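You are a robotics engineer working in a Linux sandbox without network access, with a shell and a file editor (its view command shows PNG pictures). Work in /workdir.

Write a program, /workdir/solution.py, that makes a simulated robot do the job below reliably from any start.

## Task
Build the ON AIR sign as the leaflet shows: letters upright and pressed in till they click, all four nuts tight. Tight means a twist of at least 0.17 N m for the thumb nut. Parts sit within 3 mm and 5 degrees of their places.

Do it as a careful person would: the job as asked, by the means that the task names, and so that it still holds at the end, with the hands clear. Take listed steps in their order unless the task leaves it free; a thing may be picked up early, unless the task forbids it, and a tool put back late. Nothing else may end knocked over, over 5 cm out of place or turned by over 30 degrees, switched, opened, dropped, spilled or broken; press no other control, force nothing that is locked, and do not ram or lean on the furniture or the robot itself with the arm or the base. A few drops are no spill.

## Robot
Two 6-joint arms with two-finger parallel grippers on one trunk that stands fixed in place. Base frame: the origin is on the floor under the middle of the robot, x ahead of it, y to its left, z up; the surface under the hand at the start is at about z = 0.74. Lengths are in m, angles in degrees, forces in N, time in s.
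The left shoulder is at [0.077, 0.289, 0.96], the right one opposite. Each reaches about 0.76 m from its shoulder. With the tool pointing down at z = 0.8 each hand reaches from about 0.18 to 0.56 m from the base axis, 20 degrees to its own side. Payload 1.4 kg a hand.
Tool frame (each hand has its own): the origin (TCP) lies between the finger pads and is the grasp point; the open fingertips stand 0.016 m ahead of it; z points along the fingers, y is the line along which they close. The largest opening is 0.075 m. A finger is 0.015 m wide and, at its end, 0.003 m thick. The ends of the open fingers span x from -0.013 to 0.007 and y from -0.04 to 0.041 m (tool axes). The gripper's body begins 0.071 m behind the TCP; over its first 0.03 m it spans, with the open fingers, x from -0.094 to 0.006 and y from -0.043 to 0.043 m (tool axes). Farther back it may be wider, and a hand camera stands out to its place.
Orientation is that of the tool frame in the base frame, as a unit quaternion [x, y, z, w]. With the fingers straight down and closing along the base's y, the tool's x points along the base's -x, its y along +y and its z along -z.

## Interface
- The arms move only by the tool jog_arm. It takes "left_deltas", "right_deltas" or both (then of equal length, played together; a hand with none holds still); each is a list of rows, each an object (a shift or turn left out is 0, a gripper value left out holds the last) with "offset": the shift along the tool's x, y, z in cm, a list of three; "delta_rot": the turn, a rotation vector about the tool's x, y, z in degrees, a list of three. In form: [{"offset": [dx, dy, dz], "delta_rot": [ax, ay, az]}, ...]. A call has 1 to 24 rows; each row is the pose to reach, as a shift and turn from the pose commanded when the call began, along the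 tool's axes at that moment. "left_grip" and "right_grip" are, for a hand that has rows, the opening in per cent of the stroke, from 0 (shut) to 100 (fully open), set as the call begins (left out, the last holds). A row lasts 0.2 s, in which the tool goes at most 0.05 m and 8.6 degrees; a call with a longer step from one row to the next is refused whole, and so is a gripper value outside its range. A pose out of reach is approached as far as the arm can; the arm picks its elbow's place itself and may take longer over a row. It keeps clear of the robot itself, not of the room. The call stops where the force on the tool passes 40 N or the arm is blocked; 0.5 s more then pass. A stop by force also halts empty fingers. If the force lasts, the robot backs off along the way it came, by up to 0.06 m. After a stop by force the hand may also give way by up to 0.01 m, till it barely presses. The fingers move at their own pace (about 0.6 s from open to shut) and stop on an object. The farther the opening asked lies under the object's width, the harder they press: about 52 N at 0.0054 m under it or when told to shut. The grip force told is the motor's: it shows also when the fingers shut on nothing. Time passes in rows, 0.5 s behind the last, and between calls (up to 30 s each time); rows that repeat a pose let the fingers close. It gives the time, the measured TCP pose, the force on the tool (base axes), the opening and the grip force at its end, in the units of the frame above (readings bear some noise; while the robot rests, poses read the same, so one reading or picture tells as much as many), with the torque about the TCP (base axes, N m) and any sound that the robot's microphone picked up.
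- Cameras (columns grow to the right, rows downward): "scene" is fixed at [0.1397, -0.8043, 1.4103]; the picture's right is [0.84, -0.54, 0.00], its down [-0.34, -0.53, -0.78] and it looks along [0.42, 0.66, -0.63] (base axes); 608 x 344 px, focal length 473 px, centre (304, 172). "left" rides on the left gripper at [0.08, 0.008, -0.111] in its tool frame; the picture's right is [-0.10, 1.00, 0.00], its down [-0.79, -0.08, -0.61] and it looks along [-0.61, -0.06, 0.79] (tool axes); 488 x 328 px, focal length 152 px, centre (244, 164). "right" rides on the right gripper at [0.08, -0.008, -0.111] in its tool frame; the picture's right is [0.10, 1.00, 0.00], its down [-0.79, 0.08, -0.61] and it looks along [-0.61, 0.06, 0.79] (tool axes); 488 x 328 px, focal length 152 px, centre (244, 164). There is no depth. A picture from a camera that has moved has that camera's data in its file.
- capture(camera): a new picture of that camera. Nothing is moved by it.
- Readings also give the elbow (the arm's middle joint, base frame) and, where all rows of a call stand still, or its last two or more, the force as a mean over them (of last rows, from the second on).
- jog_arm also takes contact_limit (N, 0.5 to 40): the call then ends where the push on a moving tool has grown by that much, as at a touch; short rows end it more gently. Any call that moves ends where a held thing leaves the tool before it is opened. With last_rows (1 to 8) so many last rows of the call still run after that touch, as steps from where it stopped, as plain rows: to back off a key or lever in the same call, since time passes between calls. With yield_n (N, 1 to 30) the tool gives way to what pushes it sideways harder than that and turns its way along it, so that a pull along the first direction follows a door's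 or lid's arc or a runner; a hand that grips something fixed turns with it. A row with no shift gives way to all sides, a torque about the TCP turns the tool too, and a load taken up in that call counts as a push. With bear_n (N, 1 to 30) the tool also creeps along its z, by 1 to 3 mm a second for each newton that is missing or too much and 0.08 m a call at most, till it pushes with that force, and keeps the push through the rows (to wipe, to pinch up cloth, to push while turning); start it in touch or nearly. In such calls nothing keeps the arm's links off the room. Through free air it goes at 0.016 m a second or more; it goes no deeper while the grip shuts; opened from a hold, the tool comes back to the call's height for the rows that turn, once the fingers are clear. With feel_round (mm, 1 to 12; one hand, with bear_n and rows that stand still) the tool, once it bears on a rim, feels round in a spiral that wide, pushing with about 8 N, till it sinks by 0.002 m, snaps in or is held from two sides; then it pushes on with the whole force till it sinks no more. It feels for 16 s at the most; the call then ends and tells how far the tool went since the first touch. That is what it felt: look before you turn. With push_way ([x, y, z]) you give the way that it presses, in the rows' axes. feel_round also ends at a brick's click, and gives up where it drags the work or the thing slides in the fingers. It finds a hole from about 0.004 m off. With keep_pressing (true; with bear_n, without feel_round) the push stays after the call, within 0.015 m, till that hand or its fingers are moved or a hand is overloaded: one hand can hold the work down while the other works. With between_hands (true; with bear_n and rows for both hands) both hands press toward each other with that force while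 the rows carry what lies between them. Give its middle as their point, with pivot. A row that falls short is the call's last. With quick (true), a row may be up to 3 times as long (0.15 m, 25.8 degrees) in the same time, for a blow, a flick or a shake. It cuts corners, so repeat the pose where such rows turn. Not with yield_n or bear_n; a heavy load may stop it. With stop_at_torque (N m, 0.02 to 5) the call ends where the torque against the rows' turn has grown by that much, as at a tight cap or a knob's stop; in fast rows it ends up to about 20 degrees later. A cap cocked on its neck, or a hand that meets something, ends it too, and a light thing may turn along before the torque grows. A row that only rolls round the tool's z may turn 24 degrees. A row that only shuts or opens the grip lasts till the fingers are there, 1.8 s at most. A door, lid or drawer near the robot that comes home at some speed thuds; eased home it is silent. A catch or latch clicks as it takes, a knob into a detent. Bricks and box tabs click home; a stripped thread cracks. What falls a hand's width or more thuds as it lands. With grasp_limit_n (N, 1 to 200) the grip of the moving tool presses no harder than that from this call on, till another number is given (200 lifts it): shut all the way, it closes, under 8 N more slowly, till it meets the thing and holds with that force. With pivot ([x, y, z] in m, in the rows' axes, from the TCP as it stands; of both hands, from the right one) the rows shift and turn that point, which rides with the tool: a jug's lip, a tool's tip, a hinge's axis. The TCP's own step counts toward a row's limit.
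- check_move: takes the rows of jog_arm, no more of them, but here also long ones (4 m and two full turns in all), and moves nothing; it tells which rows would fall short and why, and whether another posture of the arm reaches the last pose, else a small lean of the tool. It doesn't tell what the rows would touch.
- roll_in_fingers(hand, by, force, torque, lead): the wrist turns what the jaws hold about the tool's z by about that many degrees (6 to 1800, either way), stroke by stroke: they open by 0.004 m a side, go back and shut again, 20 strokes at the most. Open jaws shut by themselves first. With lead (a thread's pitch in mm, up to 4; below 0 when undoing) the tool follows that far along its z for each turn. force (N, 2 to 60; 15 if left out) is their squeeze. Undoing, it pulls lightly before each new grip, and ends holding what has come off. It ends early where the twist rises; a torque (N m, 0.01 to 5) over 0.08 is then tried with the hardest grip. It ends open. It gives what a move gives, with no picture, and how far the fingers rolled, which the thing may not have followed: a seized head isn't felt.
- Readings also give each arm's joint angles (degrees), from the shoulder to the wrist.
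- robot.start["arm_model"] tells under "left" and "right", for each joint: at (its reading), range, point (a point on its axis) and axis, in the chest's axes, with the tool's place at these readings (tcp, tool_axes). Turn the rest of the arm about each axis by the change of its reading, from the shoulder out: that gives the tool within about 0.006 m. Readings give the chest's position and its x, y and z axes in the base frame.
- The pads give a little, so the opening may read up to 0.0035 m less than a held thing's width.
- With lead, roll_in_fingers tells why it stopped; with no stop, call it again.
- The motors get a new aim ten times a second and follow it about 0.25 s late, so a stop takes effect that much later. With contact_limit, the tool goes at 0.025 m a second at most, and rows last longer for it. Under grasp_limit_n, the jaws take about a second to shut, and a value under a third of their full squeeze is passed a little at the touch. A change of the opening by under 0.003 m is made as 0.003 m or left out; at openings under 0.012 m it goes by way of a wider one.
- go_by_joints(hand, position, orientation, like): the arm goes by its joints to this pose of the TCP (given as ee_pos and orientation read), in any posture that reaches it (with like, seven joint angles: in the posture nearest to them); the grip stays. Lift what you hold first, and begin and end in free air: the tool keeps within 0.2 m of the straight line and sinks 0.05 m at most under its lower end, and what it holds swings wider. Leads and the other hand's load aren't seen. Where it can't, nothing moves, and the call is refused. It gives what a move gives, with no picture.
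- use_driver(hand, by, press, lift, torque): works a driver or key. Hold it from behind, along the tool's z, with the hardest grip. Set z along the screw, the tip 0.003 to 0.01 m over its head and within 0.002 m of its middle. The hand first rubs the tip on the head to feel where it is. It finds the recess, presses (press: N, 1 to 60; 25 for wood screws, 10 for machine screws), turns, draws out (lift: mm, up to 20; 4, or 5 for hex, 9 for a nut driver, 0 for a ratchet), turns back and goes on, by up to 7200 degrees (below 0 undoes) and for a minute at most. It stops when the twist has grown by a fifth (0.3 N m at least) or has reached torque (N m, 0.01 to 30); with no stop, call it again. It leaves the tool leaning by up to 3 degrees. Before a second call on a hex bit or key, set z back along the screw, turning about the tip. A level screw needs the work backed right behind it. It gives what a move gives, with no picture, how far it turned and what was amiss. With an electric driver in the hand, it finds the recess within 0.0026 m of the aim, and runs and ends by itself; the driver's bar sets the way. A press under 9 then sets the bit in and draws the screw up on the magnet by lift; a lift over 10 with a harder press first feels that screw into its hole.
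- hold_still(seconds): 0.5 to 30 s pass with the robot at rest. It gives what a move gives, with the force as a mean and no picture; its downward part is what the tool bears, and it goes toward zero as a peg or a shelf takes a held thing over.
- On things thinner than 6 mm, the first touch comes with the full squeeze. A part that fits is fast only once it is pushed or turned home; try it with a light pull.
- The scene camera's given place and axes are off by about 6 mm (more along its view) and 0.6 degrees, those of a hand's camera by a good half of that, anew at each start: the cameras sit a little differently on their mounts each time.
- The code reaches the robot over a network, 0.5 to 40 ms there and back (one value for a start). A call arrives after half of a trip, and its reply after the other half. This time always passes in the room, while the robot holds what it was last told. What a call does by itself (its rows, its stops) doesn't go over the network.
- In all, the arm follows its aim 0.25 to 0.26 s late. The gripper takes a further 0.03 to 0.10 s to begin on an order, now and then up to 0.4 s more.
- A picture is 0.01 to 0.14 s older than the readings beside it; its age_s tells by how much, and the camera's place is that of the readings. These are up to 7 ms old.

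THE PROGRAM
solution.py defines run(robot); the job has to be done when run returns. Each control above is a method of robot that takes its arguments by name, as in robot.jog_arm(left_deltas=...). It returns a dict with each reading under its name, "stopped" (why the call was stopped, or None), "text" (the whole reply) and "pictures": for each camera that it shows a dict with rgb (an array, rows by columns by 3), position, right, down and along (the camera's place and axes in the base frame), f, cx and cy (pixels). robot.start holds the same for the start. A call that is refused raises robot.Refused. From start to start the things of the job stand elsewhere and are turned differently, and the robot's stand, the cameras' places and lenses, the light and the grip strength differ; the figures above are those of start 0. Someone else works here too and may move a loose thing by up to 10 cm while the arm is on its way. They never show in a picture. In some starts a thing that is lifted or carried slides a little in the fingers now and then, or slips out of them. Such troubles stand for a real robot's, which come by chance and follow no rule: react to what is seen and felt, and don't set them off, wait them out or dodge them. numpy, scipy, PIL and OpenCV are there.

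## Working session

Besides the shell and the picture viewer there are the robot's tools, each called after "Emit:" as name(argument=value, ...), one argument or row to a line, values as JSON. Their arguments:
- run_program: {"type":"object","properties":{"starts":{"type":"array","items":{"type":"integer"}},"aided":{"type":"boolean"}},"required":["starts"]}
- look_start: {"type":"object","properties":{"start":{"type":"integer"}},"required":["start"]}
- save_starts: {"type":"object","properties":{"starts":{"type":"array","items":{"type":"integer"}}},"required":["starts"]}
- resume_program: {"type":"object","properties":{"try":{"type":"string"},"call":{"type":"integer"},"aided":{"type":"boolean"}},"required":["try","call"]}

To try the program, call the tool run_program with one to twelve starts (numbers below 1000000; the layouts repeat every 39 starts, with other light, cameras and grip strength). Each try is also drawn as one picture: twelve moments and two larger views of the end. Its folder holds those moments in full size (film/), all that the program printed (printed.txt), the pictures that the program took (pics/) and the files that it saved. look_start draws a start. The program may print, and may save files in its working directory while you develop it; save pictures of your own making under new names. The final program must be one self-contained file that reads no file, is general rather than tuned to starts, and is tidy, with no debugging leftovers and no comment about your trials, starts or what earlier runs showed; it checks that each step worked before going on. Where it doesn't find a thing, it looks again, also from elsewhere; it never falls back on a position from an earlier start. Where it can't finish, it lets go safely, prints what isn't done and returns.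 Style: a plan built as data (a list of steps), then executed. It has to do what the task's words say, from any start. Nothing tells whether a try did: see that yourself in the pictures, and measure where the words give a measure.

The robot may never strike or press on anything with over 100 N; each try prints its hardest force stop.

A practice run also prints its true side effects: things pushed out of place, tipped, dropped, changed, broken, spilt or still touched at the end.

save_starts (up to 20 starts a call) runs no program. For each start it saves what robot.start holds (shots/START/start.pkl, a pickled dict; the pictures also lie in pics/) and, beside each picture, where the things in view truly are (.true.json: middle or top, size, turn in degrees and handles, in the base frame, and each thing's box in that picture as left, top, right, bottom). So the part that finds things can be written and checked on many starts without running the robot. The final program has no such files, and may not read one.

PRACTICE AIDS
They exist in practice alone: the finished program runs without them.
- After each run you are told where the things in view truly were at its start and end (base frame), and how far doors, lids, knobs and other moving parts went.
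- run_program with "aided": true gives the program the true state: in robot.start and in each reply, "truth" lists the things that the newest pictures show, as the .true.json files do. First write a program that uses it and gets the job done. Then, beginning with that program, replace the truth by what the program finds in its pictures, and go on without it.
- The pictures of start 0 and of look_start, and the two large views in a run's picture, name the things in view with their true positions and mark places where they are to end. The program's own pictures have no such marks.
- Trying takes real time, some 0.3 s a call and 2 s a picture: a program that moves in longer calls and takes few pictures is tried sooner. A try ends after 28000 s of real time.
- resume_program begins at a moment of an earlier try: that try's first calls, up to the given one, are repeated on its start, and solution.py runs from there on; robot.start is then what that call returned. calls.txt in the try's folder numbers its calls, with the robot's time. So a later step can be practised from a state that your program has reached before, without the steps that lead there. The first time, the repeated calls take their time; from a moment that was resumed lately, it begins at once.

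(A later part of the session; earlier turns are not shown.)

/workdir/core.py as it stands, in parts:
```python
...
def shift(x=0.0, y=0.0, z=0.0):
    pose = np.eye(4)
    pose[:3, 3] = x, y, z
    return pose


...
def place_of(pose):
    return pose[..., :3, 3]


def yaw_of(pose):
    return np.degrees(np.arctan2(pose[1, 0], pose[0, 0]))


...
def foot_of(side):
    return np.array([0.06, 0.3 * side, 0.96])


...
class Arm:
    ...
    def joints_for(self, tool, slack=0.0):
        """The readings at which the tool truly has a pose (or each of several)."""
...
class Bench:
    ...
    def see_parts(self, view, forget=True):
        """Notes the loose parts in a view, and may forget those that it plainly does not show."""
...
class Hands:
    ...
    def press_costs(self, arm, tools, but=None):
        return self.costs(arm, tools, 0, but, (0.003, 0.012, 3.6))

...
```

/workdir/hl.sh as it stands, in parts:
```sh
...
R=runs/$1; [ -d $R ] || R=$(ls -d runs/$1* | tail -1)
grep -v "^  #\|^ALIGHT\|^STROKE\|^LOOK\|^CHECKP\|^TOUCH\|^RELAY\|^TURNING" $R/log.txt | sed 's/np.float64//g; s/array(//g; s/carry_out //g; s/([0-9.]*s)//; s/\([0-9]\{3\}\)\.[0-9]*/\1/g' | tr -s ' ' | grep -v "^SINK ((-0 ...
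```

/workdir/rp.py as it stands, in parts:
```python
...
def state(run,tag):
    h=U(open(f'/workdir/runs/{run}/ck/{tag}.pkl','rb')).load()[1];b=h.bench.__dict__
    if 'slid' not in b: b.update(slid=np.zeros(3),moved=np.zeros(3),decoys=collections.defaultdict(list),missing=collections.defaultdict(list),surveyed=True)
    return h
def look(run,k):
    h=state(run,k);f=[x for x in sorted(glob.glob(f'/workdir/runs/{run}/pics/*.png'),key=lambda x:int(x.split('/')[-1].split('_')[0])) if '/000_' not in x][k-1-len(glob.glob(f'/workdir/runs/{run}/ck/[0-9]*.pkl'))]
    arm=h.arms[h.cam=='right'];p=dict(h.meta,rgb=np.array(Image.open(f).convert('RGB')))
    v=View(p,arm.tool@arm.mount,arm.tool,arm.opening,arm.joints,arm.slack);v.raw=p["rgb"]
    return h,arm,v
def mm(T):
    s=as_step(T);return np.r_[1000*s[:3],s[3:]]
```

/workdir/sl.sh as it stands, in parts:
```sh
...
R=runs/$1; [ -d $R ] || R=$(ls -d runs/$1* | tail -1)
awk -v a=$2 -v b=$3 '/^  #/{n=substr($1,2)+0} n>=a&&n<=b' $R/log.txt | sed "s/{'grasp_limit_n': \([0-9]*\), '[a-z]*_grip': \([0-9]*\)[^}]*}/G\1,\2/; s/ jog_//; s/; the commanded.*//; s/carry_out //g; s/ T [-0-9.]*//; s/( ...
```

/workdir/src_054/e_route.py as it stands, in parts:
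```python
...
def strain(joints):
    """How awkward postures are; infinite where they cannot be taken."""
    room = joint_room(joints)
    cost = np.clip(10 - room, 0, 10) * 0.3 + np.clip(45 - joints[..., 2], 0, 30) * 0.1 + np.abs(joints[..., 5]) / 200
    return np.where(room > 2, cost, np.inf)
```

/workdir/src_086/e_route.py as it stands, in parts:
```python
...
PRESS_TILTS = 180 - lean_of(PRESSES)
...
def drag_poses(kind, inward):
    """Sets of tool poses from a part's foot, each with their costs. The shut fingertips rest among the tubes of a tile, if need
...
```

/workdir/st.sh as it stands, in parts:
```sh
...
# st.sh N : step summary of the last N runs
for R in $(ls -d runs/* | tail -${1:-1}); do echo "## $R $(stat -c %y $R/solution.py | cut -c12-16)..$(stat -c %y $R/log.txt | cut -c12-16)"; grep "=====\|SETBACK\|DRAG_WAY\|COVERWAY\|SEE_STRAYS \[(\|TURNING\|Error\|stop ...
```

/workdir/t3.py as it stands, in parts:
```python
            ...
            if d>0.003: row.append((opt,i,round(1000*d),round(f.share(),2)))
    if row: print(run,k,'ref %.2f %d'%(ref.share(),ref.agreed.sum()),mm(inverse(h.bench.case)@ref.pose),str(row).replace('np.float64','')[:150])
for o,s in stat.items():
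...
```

View /workdir/v/a.png

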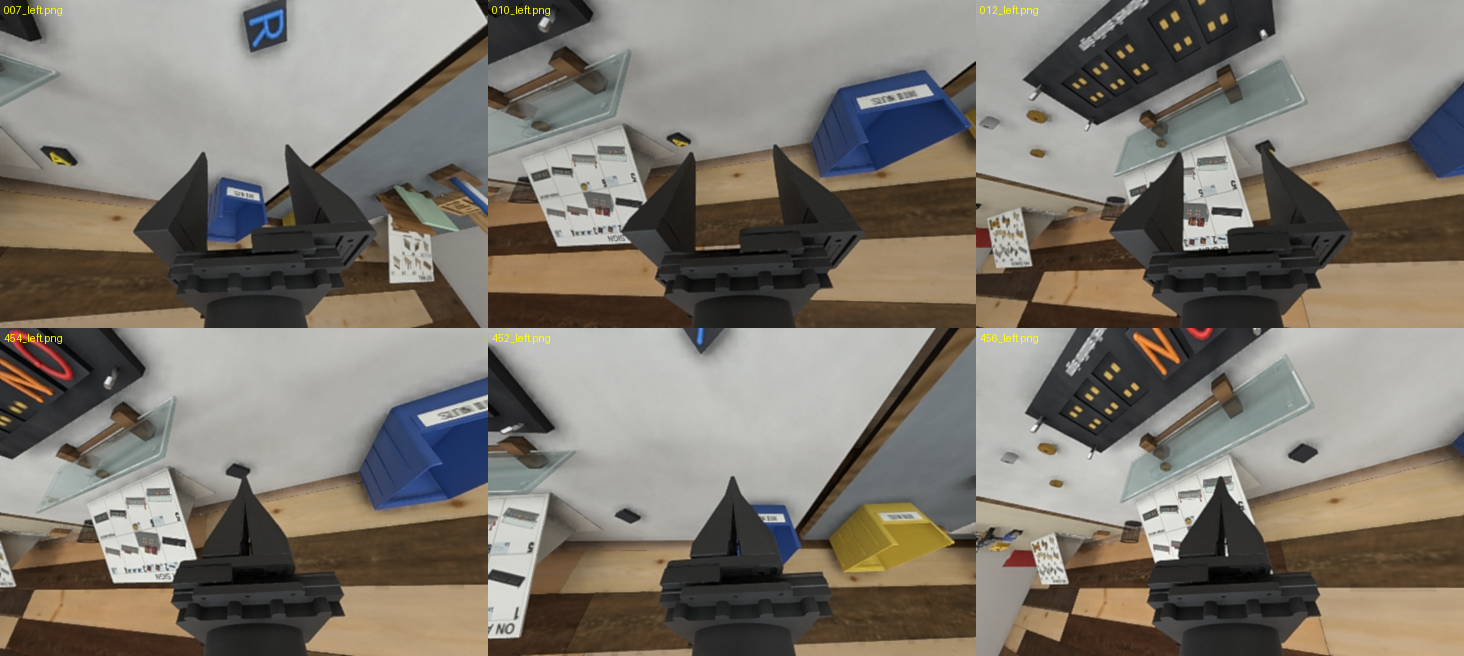

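```bash
cd /workdir && grep -n -A22 "^DRAG_WAY ('A'" runs/086_start166/log.txt | sed "s/{'grasp_limit_n': \([0-9]*\), '[a-z]*_grip': \([0-9]*\)[^}]*}/G\1,\2/; s/ jog_//; s/; the commanded.*//; s/ T [-0-9.]*//; s/([0-9.]*s)//; s/np.float64//g; s/array//g" | tr -s ' ' | cut -c1-170; echo; for d in runs/0[6-8]*; do grep -A14 "^DRAG_WAY ('[ONAIR]'.*tilt" $d/log.txt 2>/dev/null | grep "^TOUCH .* None" -B14 | grep "^DRAG_WAY.*tilt\|^TOUCH .* None" | sed "s/np.float64//g; s/array//g; s/([0-9.]*s)//" | tr -s ' ' | awk -v d=$(basename $d) '/^DRAG/{l=$0;next} l{print d,l,$4,$5,$6,$7,$8,$9,$NF;l=""}' | cut -c1-190; done
```

```text
176:DRAG_WAY ('A', ([0.8 , 0.12]), (18.5), 'left', 'tilt 56', ([-57.4 , 138.58])) 
177- #121 215.9 l n=24 [765.4 135.6 832.9] F [-4.5, 1.8, 1.0] w 0.0 
178- #122 216.8 l n=2 [766.9 134.8 807.4] F [-1.0, -0.3, 1.1] w 0.0 
179- #123 capture 30
180-LOOK 
181- #124 218.7 l n=3 [765. 133.5 790.8] F [0.1, -1.6, 1.3] w 0.0 
182- #125 220.8 l n=8 [764.3 132.4 772.4] F [-4.08, 1.44, 1.16] w 0.0 
183-ALIGHT (True, ([1.56, 1.43])) 
184- #126 222.8 l n=7 [766.9 130.6 767.7] F [-4.03, 1.42, 1.62] w 0.0 
185- #127 224.7 l n=7 [768.1 129.7 766.1] F [-2.37, 0.82, 3.33] w 0.0 
186-SINK ((-0.005, -0.009, -0.013), (1.3), (3.33)) 
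187-TOUCH left None h 1.3 toolxy [0.86 2.72] yaw 0.3 rock -1.8 elbow 27 
188- #128 230.0 l n=24 [699.5 244.1 749.9] F [2.1, -1.3, 0.6] w 0.0 
189- #129 231.2 l n=3 [693.6 255.2 749.5] F [2.3, -1.0, -0.1] w 0.0 
190- #130 232.1 l n=2 [693.7 252.9 749.9] F [-0.3, 0.9, 0.5] w 0.0 
191- #131 233.8 l n=6 [692. 253. 787.1] F [2.4, 0.3, -1.6] w 0.0 
192- #132 capture 31
193-LOOK 
194- #133 238.3 l n=16 [614.7 202. 901.8] F [0.78, 0.24, -0.44] w 0.0 
195- #134 capture 32
196-LOOK 
197-SETBACK no A is to be seen < carry_out carry_out fit_letter fetch sure_parts
198-CHECKPOINT r134 134

060_start1 DRAG_WAY ('I', ([0.61, 0.25]), 'left', 'tilt 7', ([-21.21, 21.21]))  h 0.1 toolxy [ 0.25 -1.78] 48
060_start17 DRAG_WAY ('I', ([0.72, 0.29]), 'left', 'tilt 42', ([-45.92, 110.87]))  h -0.1 toolxy [-0.44 3.55] yaw 53
060_start22 DRAG_WAY ('N', ([0.69, 0.08]), 'left', 'tilt 42', ([ 0., 75.]))  h -0.4 toolxy [-4.82 2.68] yaw 42
060_start27 DRAG_WAY ('N', ([0.59, 0.12]), 'left', 'tilt 7', ([ 0., 60.]))  h -0.5 toolxy [ 1.06 -2.01] 48
060_start4 DRAG_WAY ('A', ([0.59, 0.13]), 'left', 'tilt 14', ([-11.48, 27.72]))  h -0.5 toolxy [-1.58 3.33] yaw 51
063_start10 DRAG_WAY ('A', ([0.8 , 0.13]), 'left', 'tilt 56', ([-63.14, 152.44]))  h 0.7 toolxy [1.7 1.92] yaw 30
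063_start10 DRAG_WAY ('A', ([0.79, 0.14]), 'left', 'tilt 56', ([-45.92, 110.87]))  h 0.7 toolxy [2.15 1.8 ] 36
063_start29 DRAG_WAY ('N', ([0.63, 0.12]), 'left', 'tilt 21', ([ 0., 120.]))  h -1.6 toolxy [ 0.62 -1.67] 41
063_start30 DRAG_WAY ('N', ([ 0.33, -0.05]), 'right', 'tilt 0', ([-27.72, 11.48]))  h -0.4 toolxy [0.74 0.46] yaw 111
069_start40 DRAG_WAY ('I', ([0.61, 0.25]), (2.1), 'left', 'tilt 7', ([-21.21, 21.21]))  h 0.1 toolxy [-0.95 -1.64] yaw 49
069_start64 DRAG_WAY ('A', ([ 0.73, -0.04]), (13.7), 'right', 'tilt 42', ([-40.18, -97.01]))  h -1.8 toolxy [0.93 2.05] yaw 31
069_start69 DRAG_WAY ('A', ([0.67, 0.02]), (6.0), 'right', 'tilt 56', ([ -0., -60.]))  h -2.5 toolxy [-1.01 1.41] yaw 51
069_start69 DRAG_WAY ('R', ([0.74, 0.23]), (12.7), 'left', 'tilt 49', ([-34.44, 83.15]))  h -0.8 toolxy [-3.15 3.29] yaw 30
069_start69 DRAG_WAY ('R', ([0.72, 0.3 ]), (10.7), 'left', 'tilt 28', ([-63.14, 152.44]))  h 2.2 toolxy [ 1.39 -3.8 33
070_start79 DRAG_WAY ('I', ([0.61, 0.25]), (2.0), 'left', 'tilt 14', ([-21.21, 21.21]))  h -0.7 toolxy [-1.71 0.94] yaw 53
070_start82 DRAG_WAY ('A', ([0.59, 0.13]), (2.1), 'left', 'tilt 14', ([ 0., 30.]))  h -0.4 toolxy [-0.77 -1.93] yaw 54
070_start88 DRAG_WAY ('A', ([0.8 , 0.13]), (12.9), 'left', 'tilt 63', ([-63.14, 152.44]))  h 1.8 toolxy [ 0.59 -1.29] 40
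070_start88 DRAG_WAY ('A', ([0.79, 0.15]), (5.4), 'left', 'tilt 63', ([-53.03, 53.03]))  h 0.5 toolxy [ 0.36 -0.47] 48
071_start100 DRAG_WAY ('N', ([0.69, 0.08]), (4.2), 'left', 'tilt 49', ([-28.7 , 69.29]))  h -1.8 toolxy [-1.19 1.49] yaw 56
071_start100 DRAG_WAY ('N', ([0.69, 0.08]), (4.2), 'left', 'tilt 49', ([ 0., 75.]))  h -2.3 toolxy [-0.53 0.38] yaw 57
071_start91 DRAG_WAY ('N', ([0.73, 0.05]), (9.8), 'left', 'tilt 56', ([-45.92, 110.87]))  h -1.5 toolxy [-1.62 -0.12] yaw 37
071_start95 DRAG_WAY ('I', ([0.73, 0.28]), (4.9), 'left', 'tilt 49', ([-40.18, 97.01]))  h -0.8 toolxy [-1.71 0.08] yaw 59
071_start95 DRAG_WAY ('I', ([0.73, 0.28]), (5.5), 'left', 'tilt 49', ([-41.57, 17.22]))  h -1.3 toolxy [-0.14 2.57] yaw 42
071_start95 DRAG_WAY ('I', ([0.73, 0.28]), (3.8), 'left', 'tilt 49', ([-31.82, -31.82]))  h -1.1 toolxy [-1.81 1.36] yaw 59
079_start103 DRAG_WAY ('A', ([ 0.69, -0.1 ]), (2.8), 'right', 'tilt 42', ([-17.22, -41.57]))  h 0.6 toolxy [-2.51 -0.17] yaw 48
079_start105 DRAG_WAY ('N', ([0.59, 0.12]), (3.5), 'left', 'tilt 28', ([ 0., 75.]))  h 1.6 toolxy [-3.04 0.79] yaw 52
079_start118 DRAG_WAY ('I', ([0.61, 0.25]), (6.1), 'left', 'tilt 7', ([-41.57, 17.22]))  h 2.6 toolxy [-0.82 -0.82] yaw 52
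079_start130 DRAG_WAY ('N', ([0.73, 0.05]), (10.0), 'left', 'tilt 56', ([ 0., 135.]))  h 0.4 toolxy [-0.34 -2.01] yaw 32
079_start134 DRAG_WAY ('I', ([0.72, 0.29]), (5.4), 'left', 'tilt 42', ([-45.92, 110.87]))  h -0.4 toolxy [-2.06 0.33] yaw 50
084_start108 DRAG_WAY ('A', ([0.66, 0.09]), (3.7), 'left', 'tilt 49', ([17.22, 41.57]))  h 0.5 toolxy [-2.1 -1.72] yaw 53
084_start108 DRAG_WAY ('R', ([0.74, 0.23]), (2.9), 'left', 'tilt 49', ([-30., 0.]))  h -2.4 toolxy [-1.76 2.08] yaw 47
085_start108 DRAG_WAY ('A', ([0.66, 0.1 ]), (49.9), 'right', 'tilt 63', ([ -0., -30.]))  h 0.1 toolxy [1.08 0.4 ] 32
085_start108 DRAG_WAY ('A', ([0.66, 0.1 ]), (11.7), 'left', 'tilt 49', ([ 0., 135.]))  h -1.5 toolxy [-1.34 1.28] yaw 40
085_start108 DRAG_WAY ('R', ([0.74, 0.23]), (2.9), 'left', 'tilt 49', ([-30., 0.]))  h -2.3 toolxy [-1.08 0.62] yaw 48
086_start139 DRAG_WAY ('N', ([0.69, 0.08]), (4.8), 'left', 'tilt 35', ([ 0., 90.]))  h 0.9 toolxy [-0.09 -2.64] yaw 50
086_start142 DRAG_WAY ('A', ([ 0.72, -0.03]), (13.1), 'right', 'tilt 42', ([-40.18, -97.01]))  h 0.9 toolxy [-0.74 4.1 ] 43
086_start144 DRAG_WAY ('N', ([0.6 , 0.12]), (3.5), 'left', 'tilt 49', ([-22.96, 55.43]))  h 5.4 toolxy [-4.29 -0.06] yaw 77
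086_start146 DRAG_WAY ('N', ([0.63, 0.11]), (9.3), 'left', 'tilt 14', ([ 0., 135.]))  h 0.9 toolxy [ 0.2 -3.15] 32
086_start146 DRAG_WAY ('R', ([0.65, 0.32]), (1.8), 'left', 'tilt 28', ([-30., 0.]))  h 2.9 toolxy [-1.7 -0.37] yaw 57
086_start147 DRAG_WAY ('A', ([ 0.66, -0.01]), (3.2), 'right', 'tilt 42', ([ 11.48, -27.72]))  h -2.1 toolxy [-0.68 2.49] yaw 41
086_start147 DRAG_WAY ('R', ([0.74, 0.23]), (13.2), 'left', 'tilt 56', ([-40.18, 97.01]))  h 1.5 toolxy [-0.85 2.11] yaw 32
086_start151 DRAG_WAY ('A', ([0.61, 0.08]), (4.2), 'left', 'tilt 14', ([ 0., 90.]))  h 0.1 toolxy [ 0.44 -2.97] 46
086_start157 DRAG_WAY ('I', ([0.61, 0.24]), (2.0), 'left', 'tilt 7', ([-30., 0.]))  h 2.6 toolxy [-0.72 -3.12] yaw 47
086_start160 DRAG_WAY ('A', ([0.59, 0.13]), (2.1), 'left', 'tilt 14', ([-11.48, 27.72]))  h -0.8 toolxy [-2.04 1.45] yaw 54
086_start166 DRAG_WAY ('A', ([0.8 , 0.12]), (18.5), 'left', 'tilt 56', ([-57.4 , 138.58]))  h 1.3 toolxy [0.86 2.72] yaw 27
086_start169 DRAG_WAY ('N', ([0.73, 0.05]), (9.0), 'left', 'tilt 56', ([ 0., 135.]))  h -1.2 toolxy [-1.1 -1.66] yaw 36
086_start173 DRAG_WAY ('I', ([0.73, 0.29]), (4.4), 'left', 'tilt 49', ([-53.03, 53.03]))  h -2.9 toolxy [-0.89 0.15] yaw 59
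```

```bash
cd /workdir && python3 build.py && sed -n 140,156p src/e_route.py; cat > u24.py <<'E'
from rp import *
np.set_printoptions(precision=1,suppress=True,linewidth=200)
for r,k in (('086_start166',30),('070_start88','s3'),('063_start10','s3')):
    h=state(r,k);b=h.bench;part=[p for p in b.loose if p.kind=='A'][0];arm=h.arms[0];foot=place_of(part.pose)
    print(r,1000*foot,yaw_of(part.pose),'leaflet',mm(b.leaflet)[:2])
    for n,(tools,efforts) in enumerate(drag_poses('A',foot_of(arm.side)-foot)):
        T=shift(*foot)@tools;c=h.press_costs(arm,T,part);j=arm.joints_for(T);s=strain(j)
        print(' nearer',6*n,[(int(t),int(np.isfinite(s[m]).sum()),round(float(c[m].min()),1),int(np.nanmax(j[m,2])) if np.isfinite(s[m]).any() else 0) for t in np.unique(PRESS_TILTS.round()) for m in [PRESS_TILTS.round()==t] if t>45])
h,arm,v=look('086_start166',30);part=[p for p in h.bench.loose if p.kind=='A'][0];p0=part.pose;h.bench.see_parts(v,False);print(mm(p0),mm(part.pose))
E
python3 u24.py 2>&1 | tail -20; python3 pic.py 086_start166 30 31 2>&1 | tail -1
```

```text
    return np.where(tilt < 16, (tumble - wrapped(tumble, 90)) / 5 + tilt / 4, np.inf)


def presses():
    """Tool poses that put the lowest point of the shut fingertips at the origin."""
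    heading, tilt, roll = np.array(list(itertools.product(range(-90, 91, 10), range(0, 66, 7), range(-135, 136, 15)))).T
    poses = (turn(Z, heading) @ turn(Y, -tilt) @ turn(Z, roll) @ DOWN)[(tilt > 0) | (heading == 0)]
    tips = carry(poses, FINGER_FACE[:5])
    weights = special.softmax(-tips[..., 2:] / 0.001, axis=1)
    poses[:, :3, 3] = -(tips * weights).sum(axis=1)
    return poses


PRESSES = presses()
PRESS_TILTS = 180 - lean_of(PRESSES)
SHUT_TIPS = box_corners((-0.004, -0.003, 0.016), (0.006, 0.003, 0.017))
SWEEP_GAP = 0.006
086_start166 [800.2 117.5 740.2] 100.5942480197691 leaflet [ 710.3 -167.6]
 nearer 0 [(49, 0, inf, 0), (56, 3, inf, 28), (63, 20, inf, 38)]
 nearer 6 [(49, 0, inf, 0), (56, 11, 9.3, 36), (63, 34, inf, 44)]
 nearer 12 [(49, 0, inf, 0), (56, 20, 3.0, 42), (63, 50, 6.7, 48)]
070_start88 [ 638.4 -108.8  740.2] 38.52834818951552 leaflet [ 712.1 -163.4]
 nearer 0 [(49, 46, inf, 58), (56, 94, inf, 64), (63, 108, inf, 67)]
 nearer 6 [(49, 57, inf, 62), (56, 99, inf, 67), (63, 116, inf, 70)]
 nearer 12 [(49, 76, inf, 65), (56, 106, inf, 69), (63, 119, inf, 73)]
063_start10 [802.4 127.2 740.4] 100.63642352817567 leaflet [ 712.8 -159.4]
 nearer 0 [(49, 0, inf, 0), (56, 0, inf, 0), (63, 14, inf, 33)]
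 nearer 6 [(49, 0, inf, 0), (56, 6, inf, 31), (63, 24, inf, 40)]
 nearer 12 [(49, 0, inf, 0), (56, 13, 6.9, 38), (63, 36, inf, 45)]
[800.2 117.5 740.2  -0.   -0.1 100.6] [798.6 114.9 741.2   0.    0.1 100.3]
```

View /workdir/v/a.png

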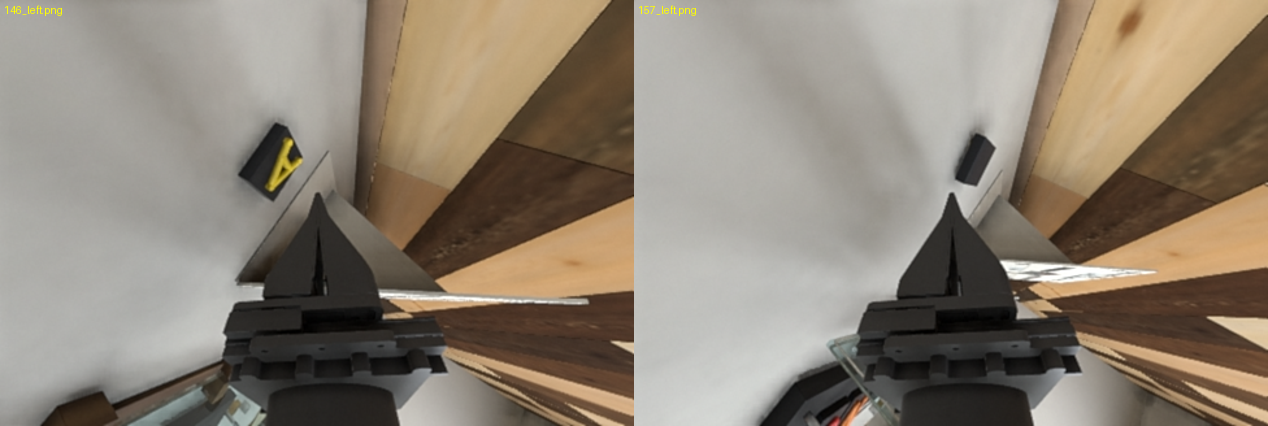

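```bash
cd /workdir && wc -l src/*.py && cat src/e_route.py
```

```text
   291 src/a_geometry.py
   549 src/b_vision.py
   142 src/b_vision2.py
   329 src/c_arm.py
   281 src/d_bench.py
   173 src/e_route.py
   643 src/f_hands.py
   327 src/g_cover.py
    55 src/h_steps.py
    81 src/i_nuts.py
    44 src/z_plan.py
  2915 total


# ---------------------------------------------------------------------------------------------
# Keeping the arms clear of things, and choosing how to hold a part
# ---------------------------------------------------------------------------------------------

def finger_balls():
    """Balls (x, y, z, radius) over a finger, with y counted outward from its gripping face."""
    balls = []
    for z, back, thickness in ((17, -4, 3), (9, -11, 3.6), (1, -18, 5), (-8, -26, 7.5), (-18, -35, 10),
                               (-30, -47, 15), (-42, -64, 20), (-55, -87, 22)):
        for x in np.linspace(back, 6, min(int((6 - back) / 9) + 2, 8)):
            balls += [(x, y, z, 1.5 + 0.05 * (17 - z)) for y in (0, thickness)]
    return np.array(balls) / 1000


FINGER_BALLS = finger_balls()
HAND_BALLS = np.array([(x, y, z, 12) for x in (-88, -66, -44, -22, 0) for y in (-36, -12, 12, 36) for z in (-76, -94)] +
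                      [(-44, 0, z, 36) for z in (-115, -140, -166)] +
                      [(10, 0, -125, 16), (35, 0, -122, 16), (58, 0, -120, 16), (85, 0, -117, 27)]) / 1000
HULL_BALLS = np.array([(-15, 0, -20, 45), (-44, 0, -86, 65), (-44, 0, -150, 42), (20, 0, -122, 30), (85, 0, -117, 42)]) / 1000
FINGER_FACE = FINGER_BALLS[FINGER_BALLS[:, 1] == 0, :3]
LIMB_RADIUS = 0.04
FINGER_SKIM, LEAST_LIFT = 0.003, 0.0035
SLAB = box_corners((-0.2, -0.45, 0.80), (0.17, 0.45, 0.865))


def arm_balls(arm, joints, opening):
    """Balls over the fingers, the hand and the links at each of several postures, as centres and radii."""
    tool = arm.true_pose(joints)
    ideal, links = forward(arm.side, joints)
    shoulder, elbow, pitch, yaw = np.moveaxis(carry(tool @ inverse(ideal), links), 1, 0)
    motor = np.cross(pitch - yaw, turn(Z, -arm.side * joints[:, 0])[:, :3, 1])
    hand = np.vstack([np.c_[on_finger(FINGER_BALLS[:, :3], sign, opening), FINGER_BALLS[:, 3]] for sign in (-1, 1)] + [HAND_BALLS])
    limbs = [yaw - 0.55 * motor] + [pitch + share * (elbow - pitch) for share in (0, 0.2, 0.4, 0.6, 0.8, 1)]
    centres = np.concatenate([carry(tool, hand[:, :3]), np.stack(limbs, axis=1)], axis=1)
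    return centres, np.r_[hand[:, 3], np.full(len(limbs), LIMB_RADIUS)], np.linspace(shoulder, elbow, 6, axis=1)


def clearance(arm, joints, opening, obstacles, other, other_joints, load=None):
    """The least gap at each posture between the arm (with the points of its load, in the tool frame) and
    the table, the obstacles and the rest of the robot. Gaps over 0.02 m are not told apart."""
    centres, radii, upper_arm = arm_balls(arm, joints, opening)
    limbs, bulky = radii == LIMB_RADIUS, (radii > 0.015) & (radii < LIMB_RADIUS)
    hull, neighbour = (np.concatenate([carry(each.true_pose(postures), HULL_BALLS[:, :3]), balls[:, limbs]], axis=1) for each, postures, balls in
                       ((arm, joints, centres), (other, other_joints[None], arm_balls(other, other_joints[None], 0)[0])))
    sizes = np.r_[HULL_BALLS[:, 3], radii[limbs]]
    gaps = np.minimum((norm(hull[:, :, None] - neighbour) - sizes[:, None] - sizes).min(axis=(1, 2)) - 0.01,
                      (norm(centres[:, bulky, None] - upper_arm[:, None]).min(axis=2) - radii[bulky]).min(axis=1) - 0.05)
    centres[:, radii < 0.01, 2] += FINGER_SKIM
    if load is not None:
        centres, radii = np.concatenate([centres, carry(arm.true_pose(joints), load)], axis=1), np.r_[radii, np.zeros(len(load))]
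    lowest = centres[..., 2] - radii
    gaps = np.minimum(gaps, lowest.min(axis=1) - TABLE).clip(max=0.02)

    def keep_off(corners, rows, columns, local):
        outside = np.maximum(corners[0] - local, local - corners[-1])
        np.minimum.at(gaps, rows, norm(outside.clip(0)) + outside.max(axis=1).clip(max=0) - radii[columns])

    for pose, corners in obstacles:
        low, high = carry(pose, corners).min(axis=0) - 0.02, carry(pose, corners).max(axis=0) + 0.02
        rows, columns = np.nonzero((lowest < high[2]) & (centres[..., 0] + radii > low[0]) & (centres[..., 0] - radii < high[0]))
        keep_off(corners, rows, columns, carry(inverse(pose), centres[rows, columns]))
    as_read = carry(forward(arm.side, joints)[0] @ inverse(arm.true_pose(joints)), centres)
    rows, columns = np.nonzero(as_read[..., 0] - radii < SLAB[-1, 0] + 0.02)
    keep_off(SLAB, rows, columns, as_read[rows, columns])
    return gaps


def route(arm, goal, gaps_at):
    """The lowest clear way to a posture: up, across and down. None if there is none."""
    best, best_margin = None, -0.008
    clear = arm.tool[2, 3] + 0.02 * (gaps_at(arm.joints[None])[0] < 0.006)
    for level in TABLE + np.array([0.045, 0.065, 0.085, 0.11, 0.135, 0.16, 0.19, 0.22]):
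        up, down = arm.way_up(arm.joints, max(level, clear)), arm.way_up(goal, level)[::-1]
        across = np.linspace(up[-1], down[0], 2 + int(np.abs(down[0] - up[-1]).max() / 1.5))
        path = np.vstack([up, across, down])
        places = place_of(forward(arm.side, path)[0])
        gaps, gone = gaps_at(path), np.r_[0, np.cumsum(norm(np.diff(places, axis=0)))]
        wanted = np.minimum(gaps[0] + 0.2 * (gone - 0.04).clip(0), gaps[-1] + 0.2 * (gone[-1] - gone - 0.04).clip(0))
        margin = (gaps - (wanted - 0.002).clip(max=0.016)).min()
        if margin > best_margin + 0.001:
            best, best_margin = np.vstack([up[2::2], up[-1], down[0], down[::-2][::-1]]), margin
        if margin >= 0:
            break
    return best


@dataclass(frozen=True, eq=False)
class Hold:
    """A way to hold a part: the tool's pose in the part's frame, the part's width between the fingers,
    the tool's pitch, and the height of the fingertips above the part's foot."""
    pose: np.ndarray
    width: float
    pitch: float
    lift: float


PITCHES = (0, -5, 5, -10, 10, -17, 17, -25, 25, -33, 33, -40, 40, 46, 49)


def holds_of(kind):
    """The holds on a part that stands upright, or on a block of the stand."""
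    lift, holds = {"sleeve": 0.006, "nut": LEAST_LIFT, "block": 0.012}.get(kind, 0.0075), []
    if kind in RINGS:
        sides = [(0, 2 * RINGS[kind].radius)]
    else:
        sides = [(90, 0.024), (270, 0.024)] if kind == "block" else [(0, 0.052), (180, 0.052), (90, 0.042), (270, 0.042)]
    for (yaw, width), pitch in itertools.product(sides, PITCHES):
        pose = turn(Z, yaw) @ turn(Y, -pitch) @ DOWN @ shift(z=-0.011)
        holds.append(Hold(shift(z=lift - carry(pose, FINGER_FACE)[:, 2].min()) @ pose, width, pitch, lift))
    return holds


def holds_on_stray(kind, pose):
    """The holds on a part that has fallen into a pose. A ring is taken from above with the fingers closing level."""
    if kind not in RINGS:
        return holds_of(kind)
    ring, axis = RINGS[kind], pose[:3, Z]
    sides = [(yaw, 2 * ring.radius, ring.waist) for yaw in range(0, 360, 15 if abs(axis[Z]) > 0.95 else 180)]
    sides += [(yaw, ring.height, 0) for yaw in (90, 270) if abs(axis[Z]) < 0.3]
    holds = []
    for (yaw, width, low), hold in itertools.product(sides, holds_of(kind)):
        x, y, _ = carry(pose, (0, 0, (low + ring.height) / 2))
        foot = shift(x, y, ring.lowest(pose) + LEAST_LIFT - hold.lift) @ turn(Z, yaw + np.degrees(np.arctan2(axis[Y], axis[X])))
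        holds.append(Hold(inverse(pose) @ foot @ hold.pose, width, hold.pitch, LEAST_LIFT))
    return holds


def tumble_of(kind, poses):
    """How far parts are from upright; a sleeve may stand on either end."""
    lean = lean_of(poses)
    return np.minimum(lean, 180 - lean) if kind == "sleeve" else lean


def unrest(kind, poses):
    """The cost of letting parts go in these poses: high unless they come to stand upright, infinite where they would topple."""
    tumble = tumble_of(kind, poses)
    tilt = np.abs(wrapped(tumble, 90))
    return np.where(tilt < 16, (tumble - wrapped(tumble, 90)) / 5 + tilt / 4, np.inf)


def presses():
    """Tool poses that put the lowest point of the shut fingertips at the origin."""
    heading, tilt, roll = np.array(list(itertools.product(range(-90, 91, 10), range(0, 66, 7), range(-135, 136, 15)))).T
    poses = (turn(Z, heading) @ turn(Y, -tilt) @ turn(Z, roll) @ DOWN)[(tilt > 0) | (heading == 0)]
    tips = carry(poses, FINGER_FACE[:5])
    weights = special.softmax(-tips[..., 2:] / 0.001, axis=1)
    poses[:, :3, 3] = -(tips * weights).sum(axis=1)
    return poses


PRESSES = presses()
PRESS_TILTS = 180 - lean_of(PRESSES)
SHUT_TIPS = box_corners((-0.004, -0.003, 0.016), (0.006, 0.003, 0.017))
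SWEEP_GAP = 0.006


def drag_poses(kind, inward):
    """Sets of tool poses from a part's foot, each with their costs. The shut fingertips rest among the tubes of a tile, if need
    be a little `inward` of its middle. They would slide on a ring, so their flat side stands beside it, just off the table."""
    if kind in POCKETS:
        inward = inward[:2] / norm(inward[:2])
        return [(shift(*nearer * inward, TUBE_HEIGHT) @ PRESSES, PRESS_TILTS / 30 + 500 * nearer) for nearer in (0, 0.006, 0.012)]
    heading, tilt, roll = np.array(list(itertools.product(range(-90, 91, 5), range(35, 61, 5), (-90, 90)))).T
    tools = turn(Z, heading) @ turn(Y, -tilt) @ turn(Z, roll) @ DOWN @ shift(-0.006 - SWEEP_GAP - RINGS[kind].radius, 0, -0.006)
    tools[:, Z, 3] -= carry(tools, SHUT_TIPS)[..., Z].min(axis=1)
    return [(shift(z=lift) @ tools, 500 * (lift - 0.004)) for lift in (0.004, 0.007)]


def twins_of(kind):
    """The turns that leave a part looking the same."""
    return turn(Z, np.arange(0, 360, 15 if kind in RINGS else 180 if kind in SAME_UPSIDE_DOWN else 360))
```

```bash
cd /workdir && cat u24.py && grep -n "def " src/f_hands.py
```

```text
from rp import *
np.set_printoptions(precision=1,suppress=True,linewidth=200)
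for r,k in (('086_start166',30),('070_start88','s3'),('063_start10','s3')):
    h=state(r,k);b=h.bench;part=[p for p in b.loose if p.kind=='A'][0];arm=h.arms[0];foot=place_of(part.pose)
    print(r,1000*foot,yaw_of(part.pose),'leaflet',mm(b.leaflet)[:2])
    for n,(tools,efforts) in enumerate(drag_poses('A',foot_of(arm.side)-foot)):
        T=shift(*foot)@tools;c=h.press_costs(arm,T,part);j=arm.joints_for(T);s=strain(j)
        print(' nearer',6*n,[(int(t),int(np.isfinite(s[m]).sum()),round(float(c[m].min()),1),int(np.nanmax(j[m,2])) if np.isfinite(s[m]).any() else 0) for t in np.unique(PRESS_TILTS.round()) for m in [PRESS_TILTS.round()==t] if t>45])
h,arm,v=look('086_start166',30);part=[p for p in h.bench.loose if p.kind=='A'][0];p0=part.pose;h.bench.see_parts(v,False);print(mm(p0),mm(part.pose))
17:def lookout_pose(arm, x, y, z, yaw, tilt):
21:def lookout(arm, *place):
41:    def __init__(self):
46:    def aim(self):
50:    def missed(self, landing):
56:    def __init__(self, robot):
62:    def other(self, arm):
66:    def clicked(self):
70:    def lookouts(self, arm):
78:    def survey(self):
121:    def look_round(self):
138:    def withdraw(self):
154:    def recover(self):
162:    def finish(self):
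173:    def inspect(self, part, views):
184:    def salvage_costs(self, part):
190:    def salvage_way(self, part, arms):
195:    def stands(self, part, view):
204:    def salvage(self, part):
229:    def cheapest(self, costs, choices, failure):
236:    def set_aside(self, arm):
245:        def costs_at(pitch):
257:    def gaps(self, arm, joints, opening, but=None):
262:    def gaps_now(self, arm, joints):
269:    def travel(self, arm, goal, opening=None):
279:    def go(self, arm, goal):
286:    def rest(self, arm):
291:    def viewpoint(self, arm, points):
319:    def watch(self, points, arms):
327:    def costs(self, arm, tools, opening, but, tightness):
338:    def mishaps_at(self, arm, tools, reach):
343:    def press_costs(self, arm, tools, but=None):
346:    def hold_costs(self, arm, poses, holds, room, but):
354:    def grasp_costs(self, arm, pose, kind, holds, room, but=None):
360:    def twin_for(self, arm, part, hold):
367:    def hover(self, arm, tool, height=HOVER):
373:    def look(self, arm):
382:    def hiding(arm, view):
385:    def gauge(self, arm, view):
401:    def find(self, arm, part, tool_for, opening):
418:    def pick(self, arm, part, hold):
426:    def seize(self, arm, part, pose, hold, view, deepest=-1.0):
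435:    def take(self, descent, part, pose, hold):
446:    def release(self, arm, room=RELEASE_ROOM):
452:    def put_down(self, arm, tool):
465:    def lower(self, arm, seat, lip):
470:        def goal_for(case, offset):
473:        def levelled(height):
499:    def direct_ways(self, part, place, holds):
514:    def relay_way(self, part, place, holds):
535:    def drags(self, arm, part):
553:    def drag_way(self, part):
557:        def pinched_after(arm, by):
577:    def drag(self, part, arm, tool, by):
593:    def reach_cost(self, part):
598:    def bring_near(self, part):
607:    def sure_parts(self, kind):
620:    def fetch(self, kind, seat):
```

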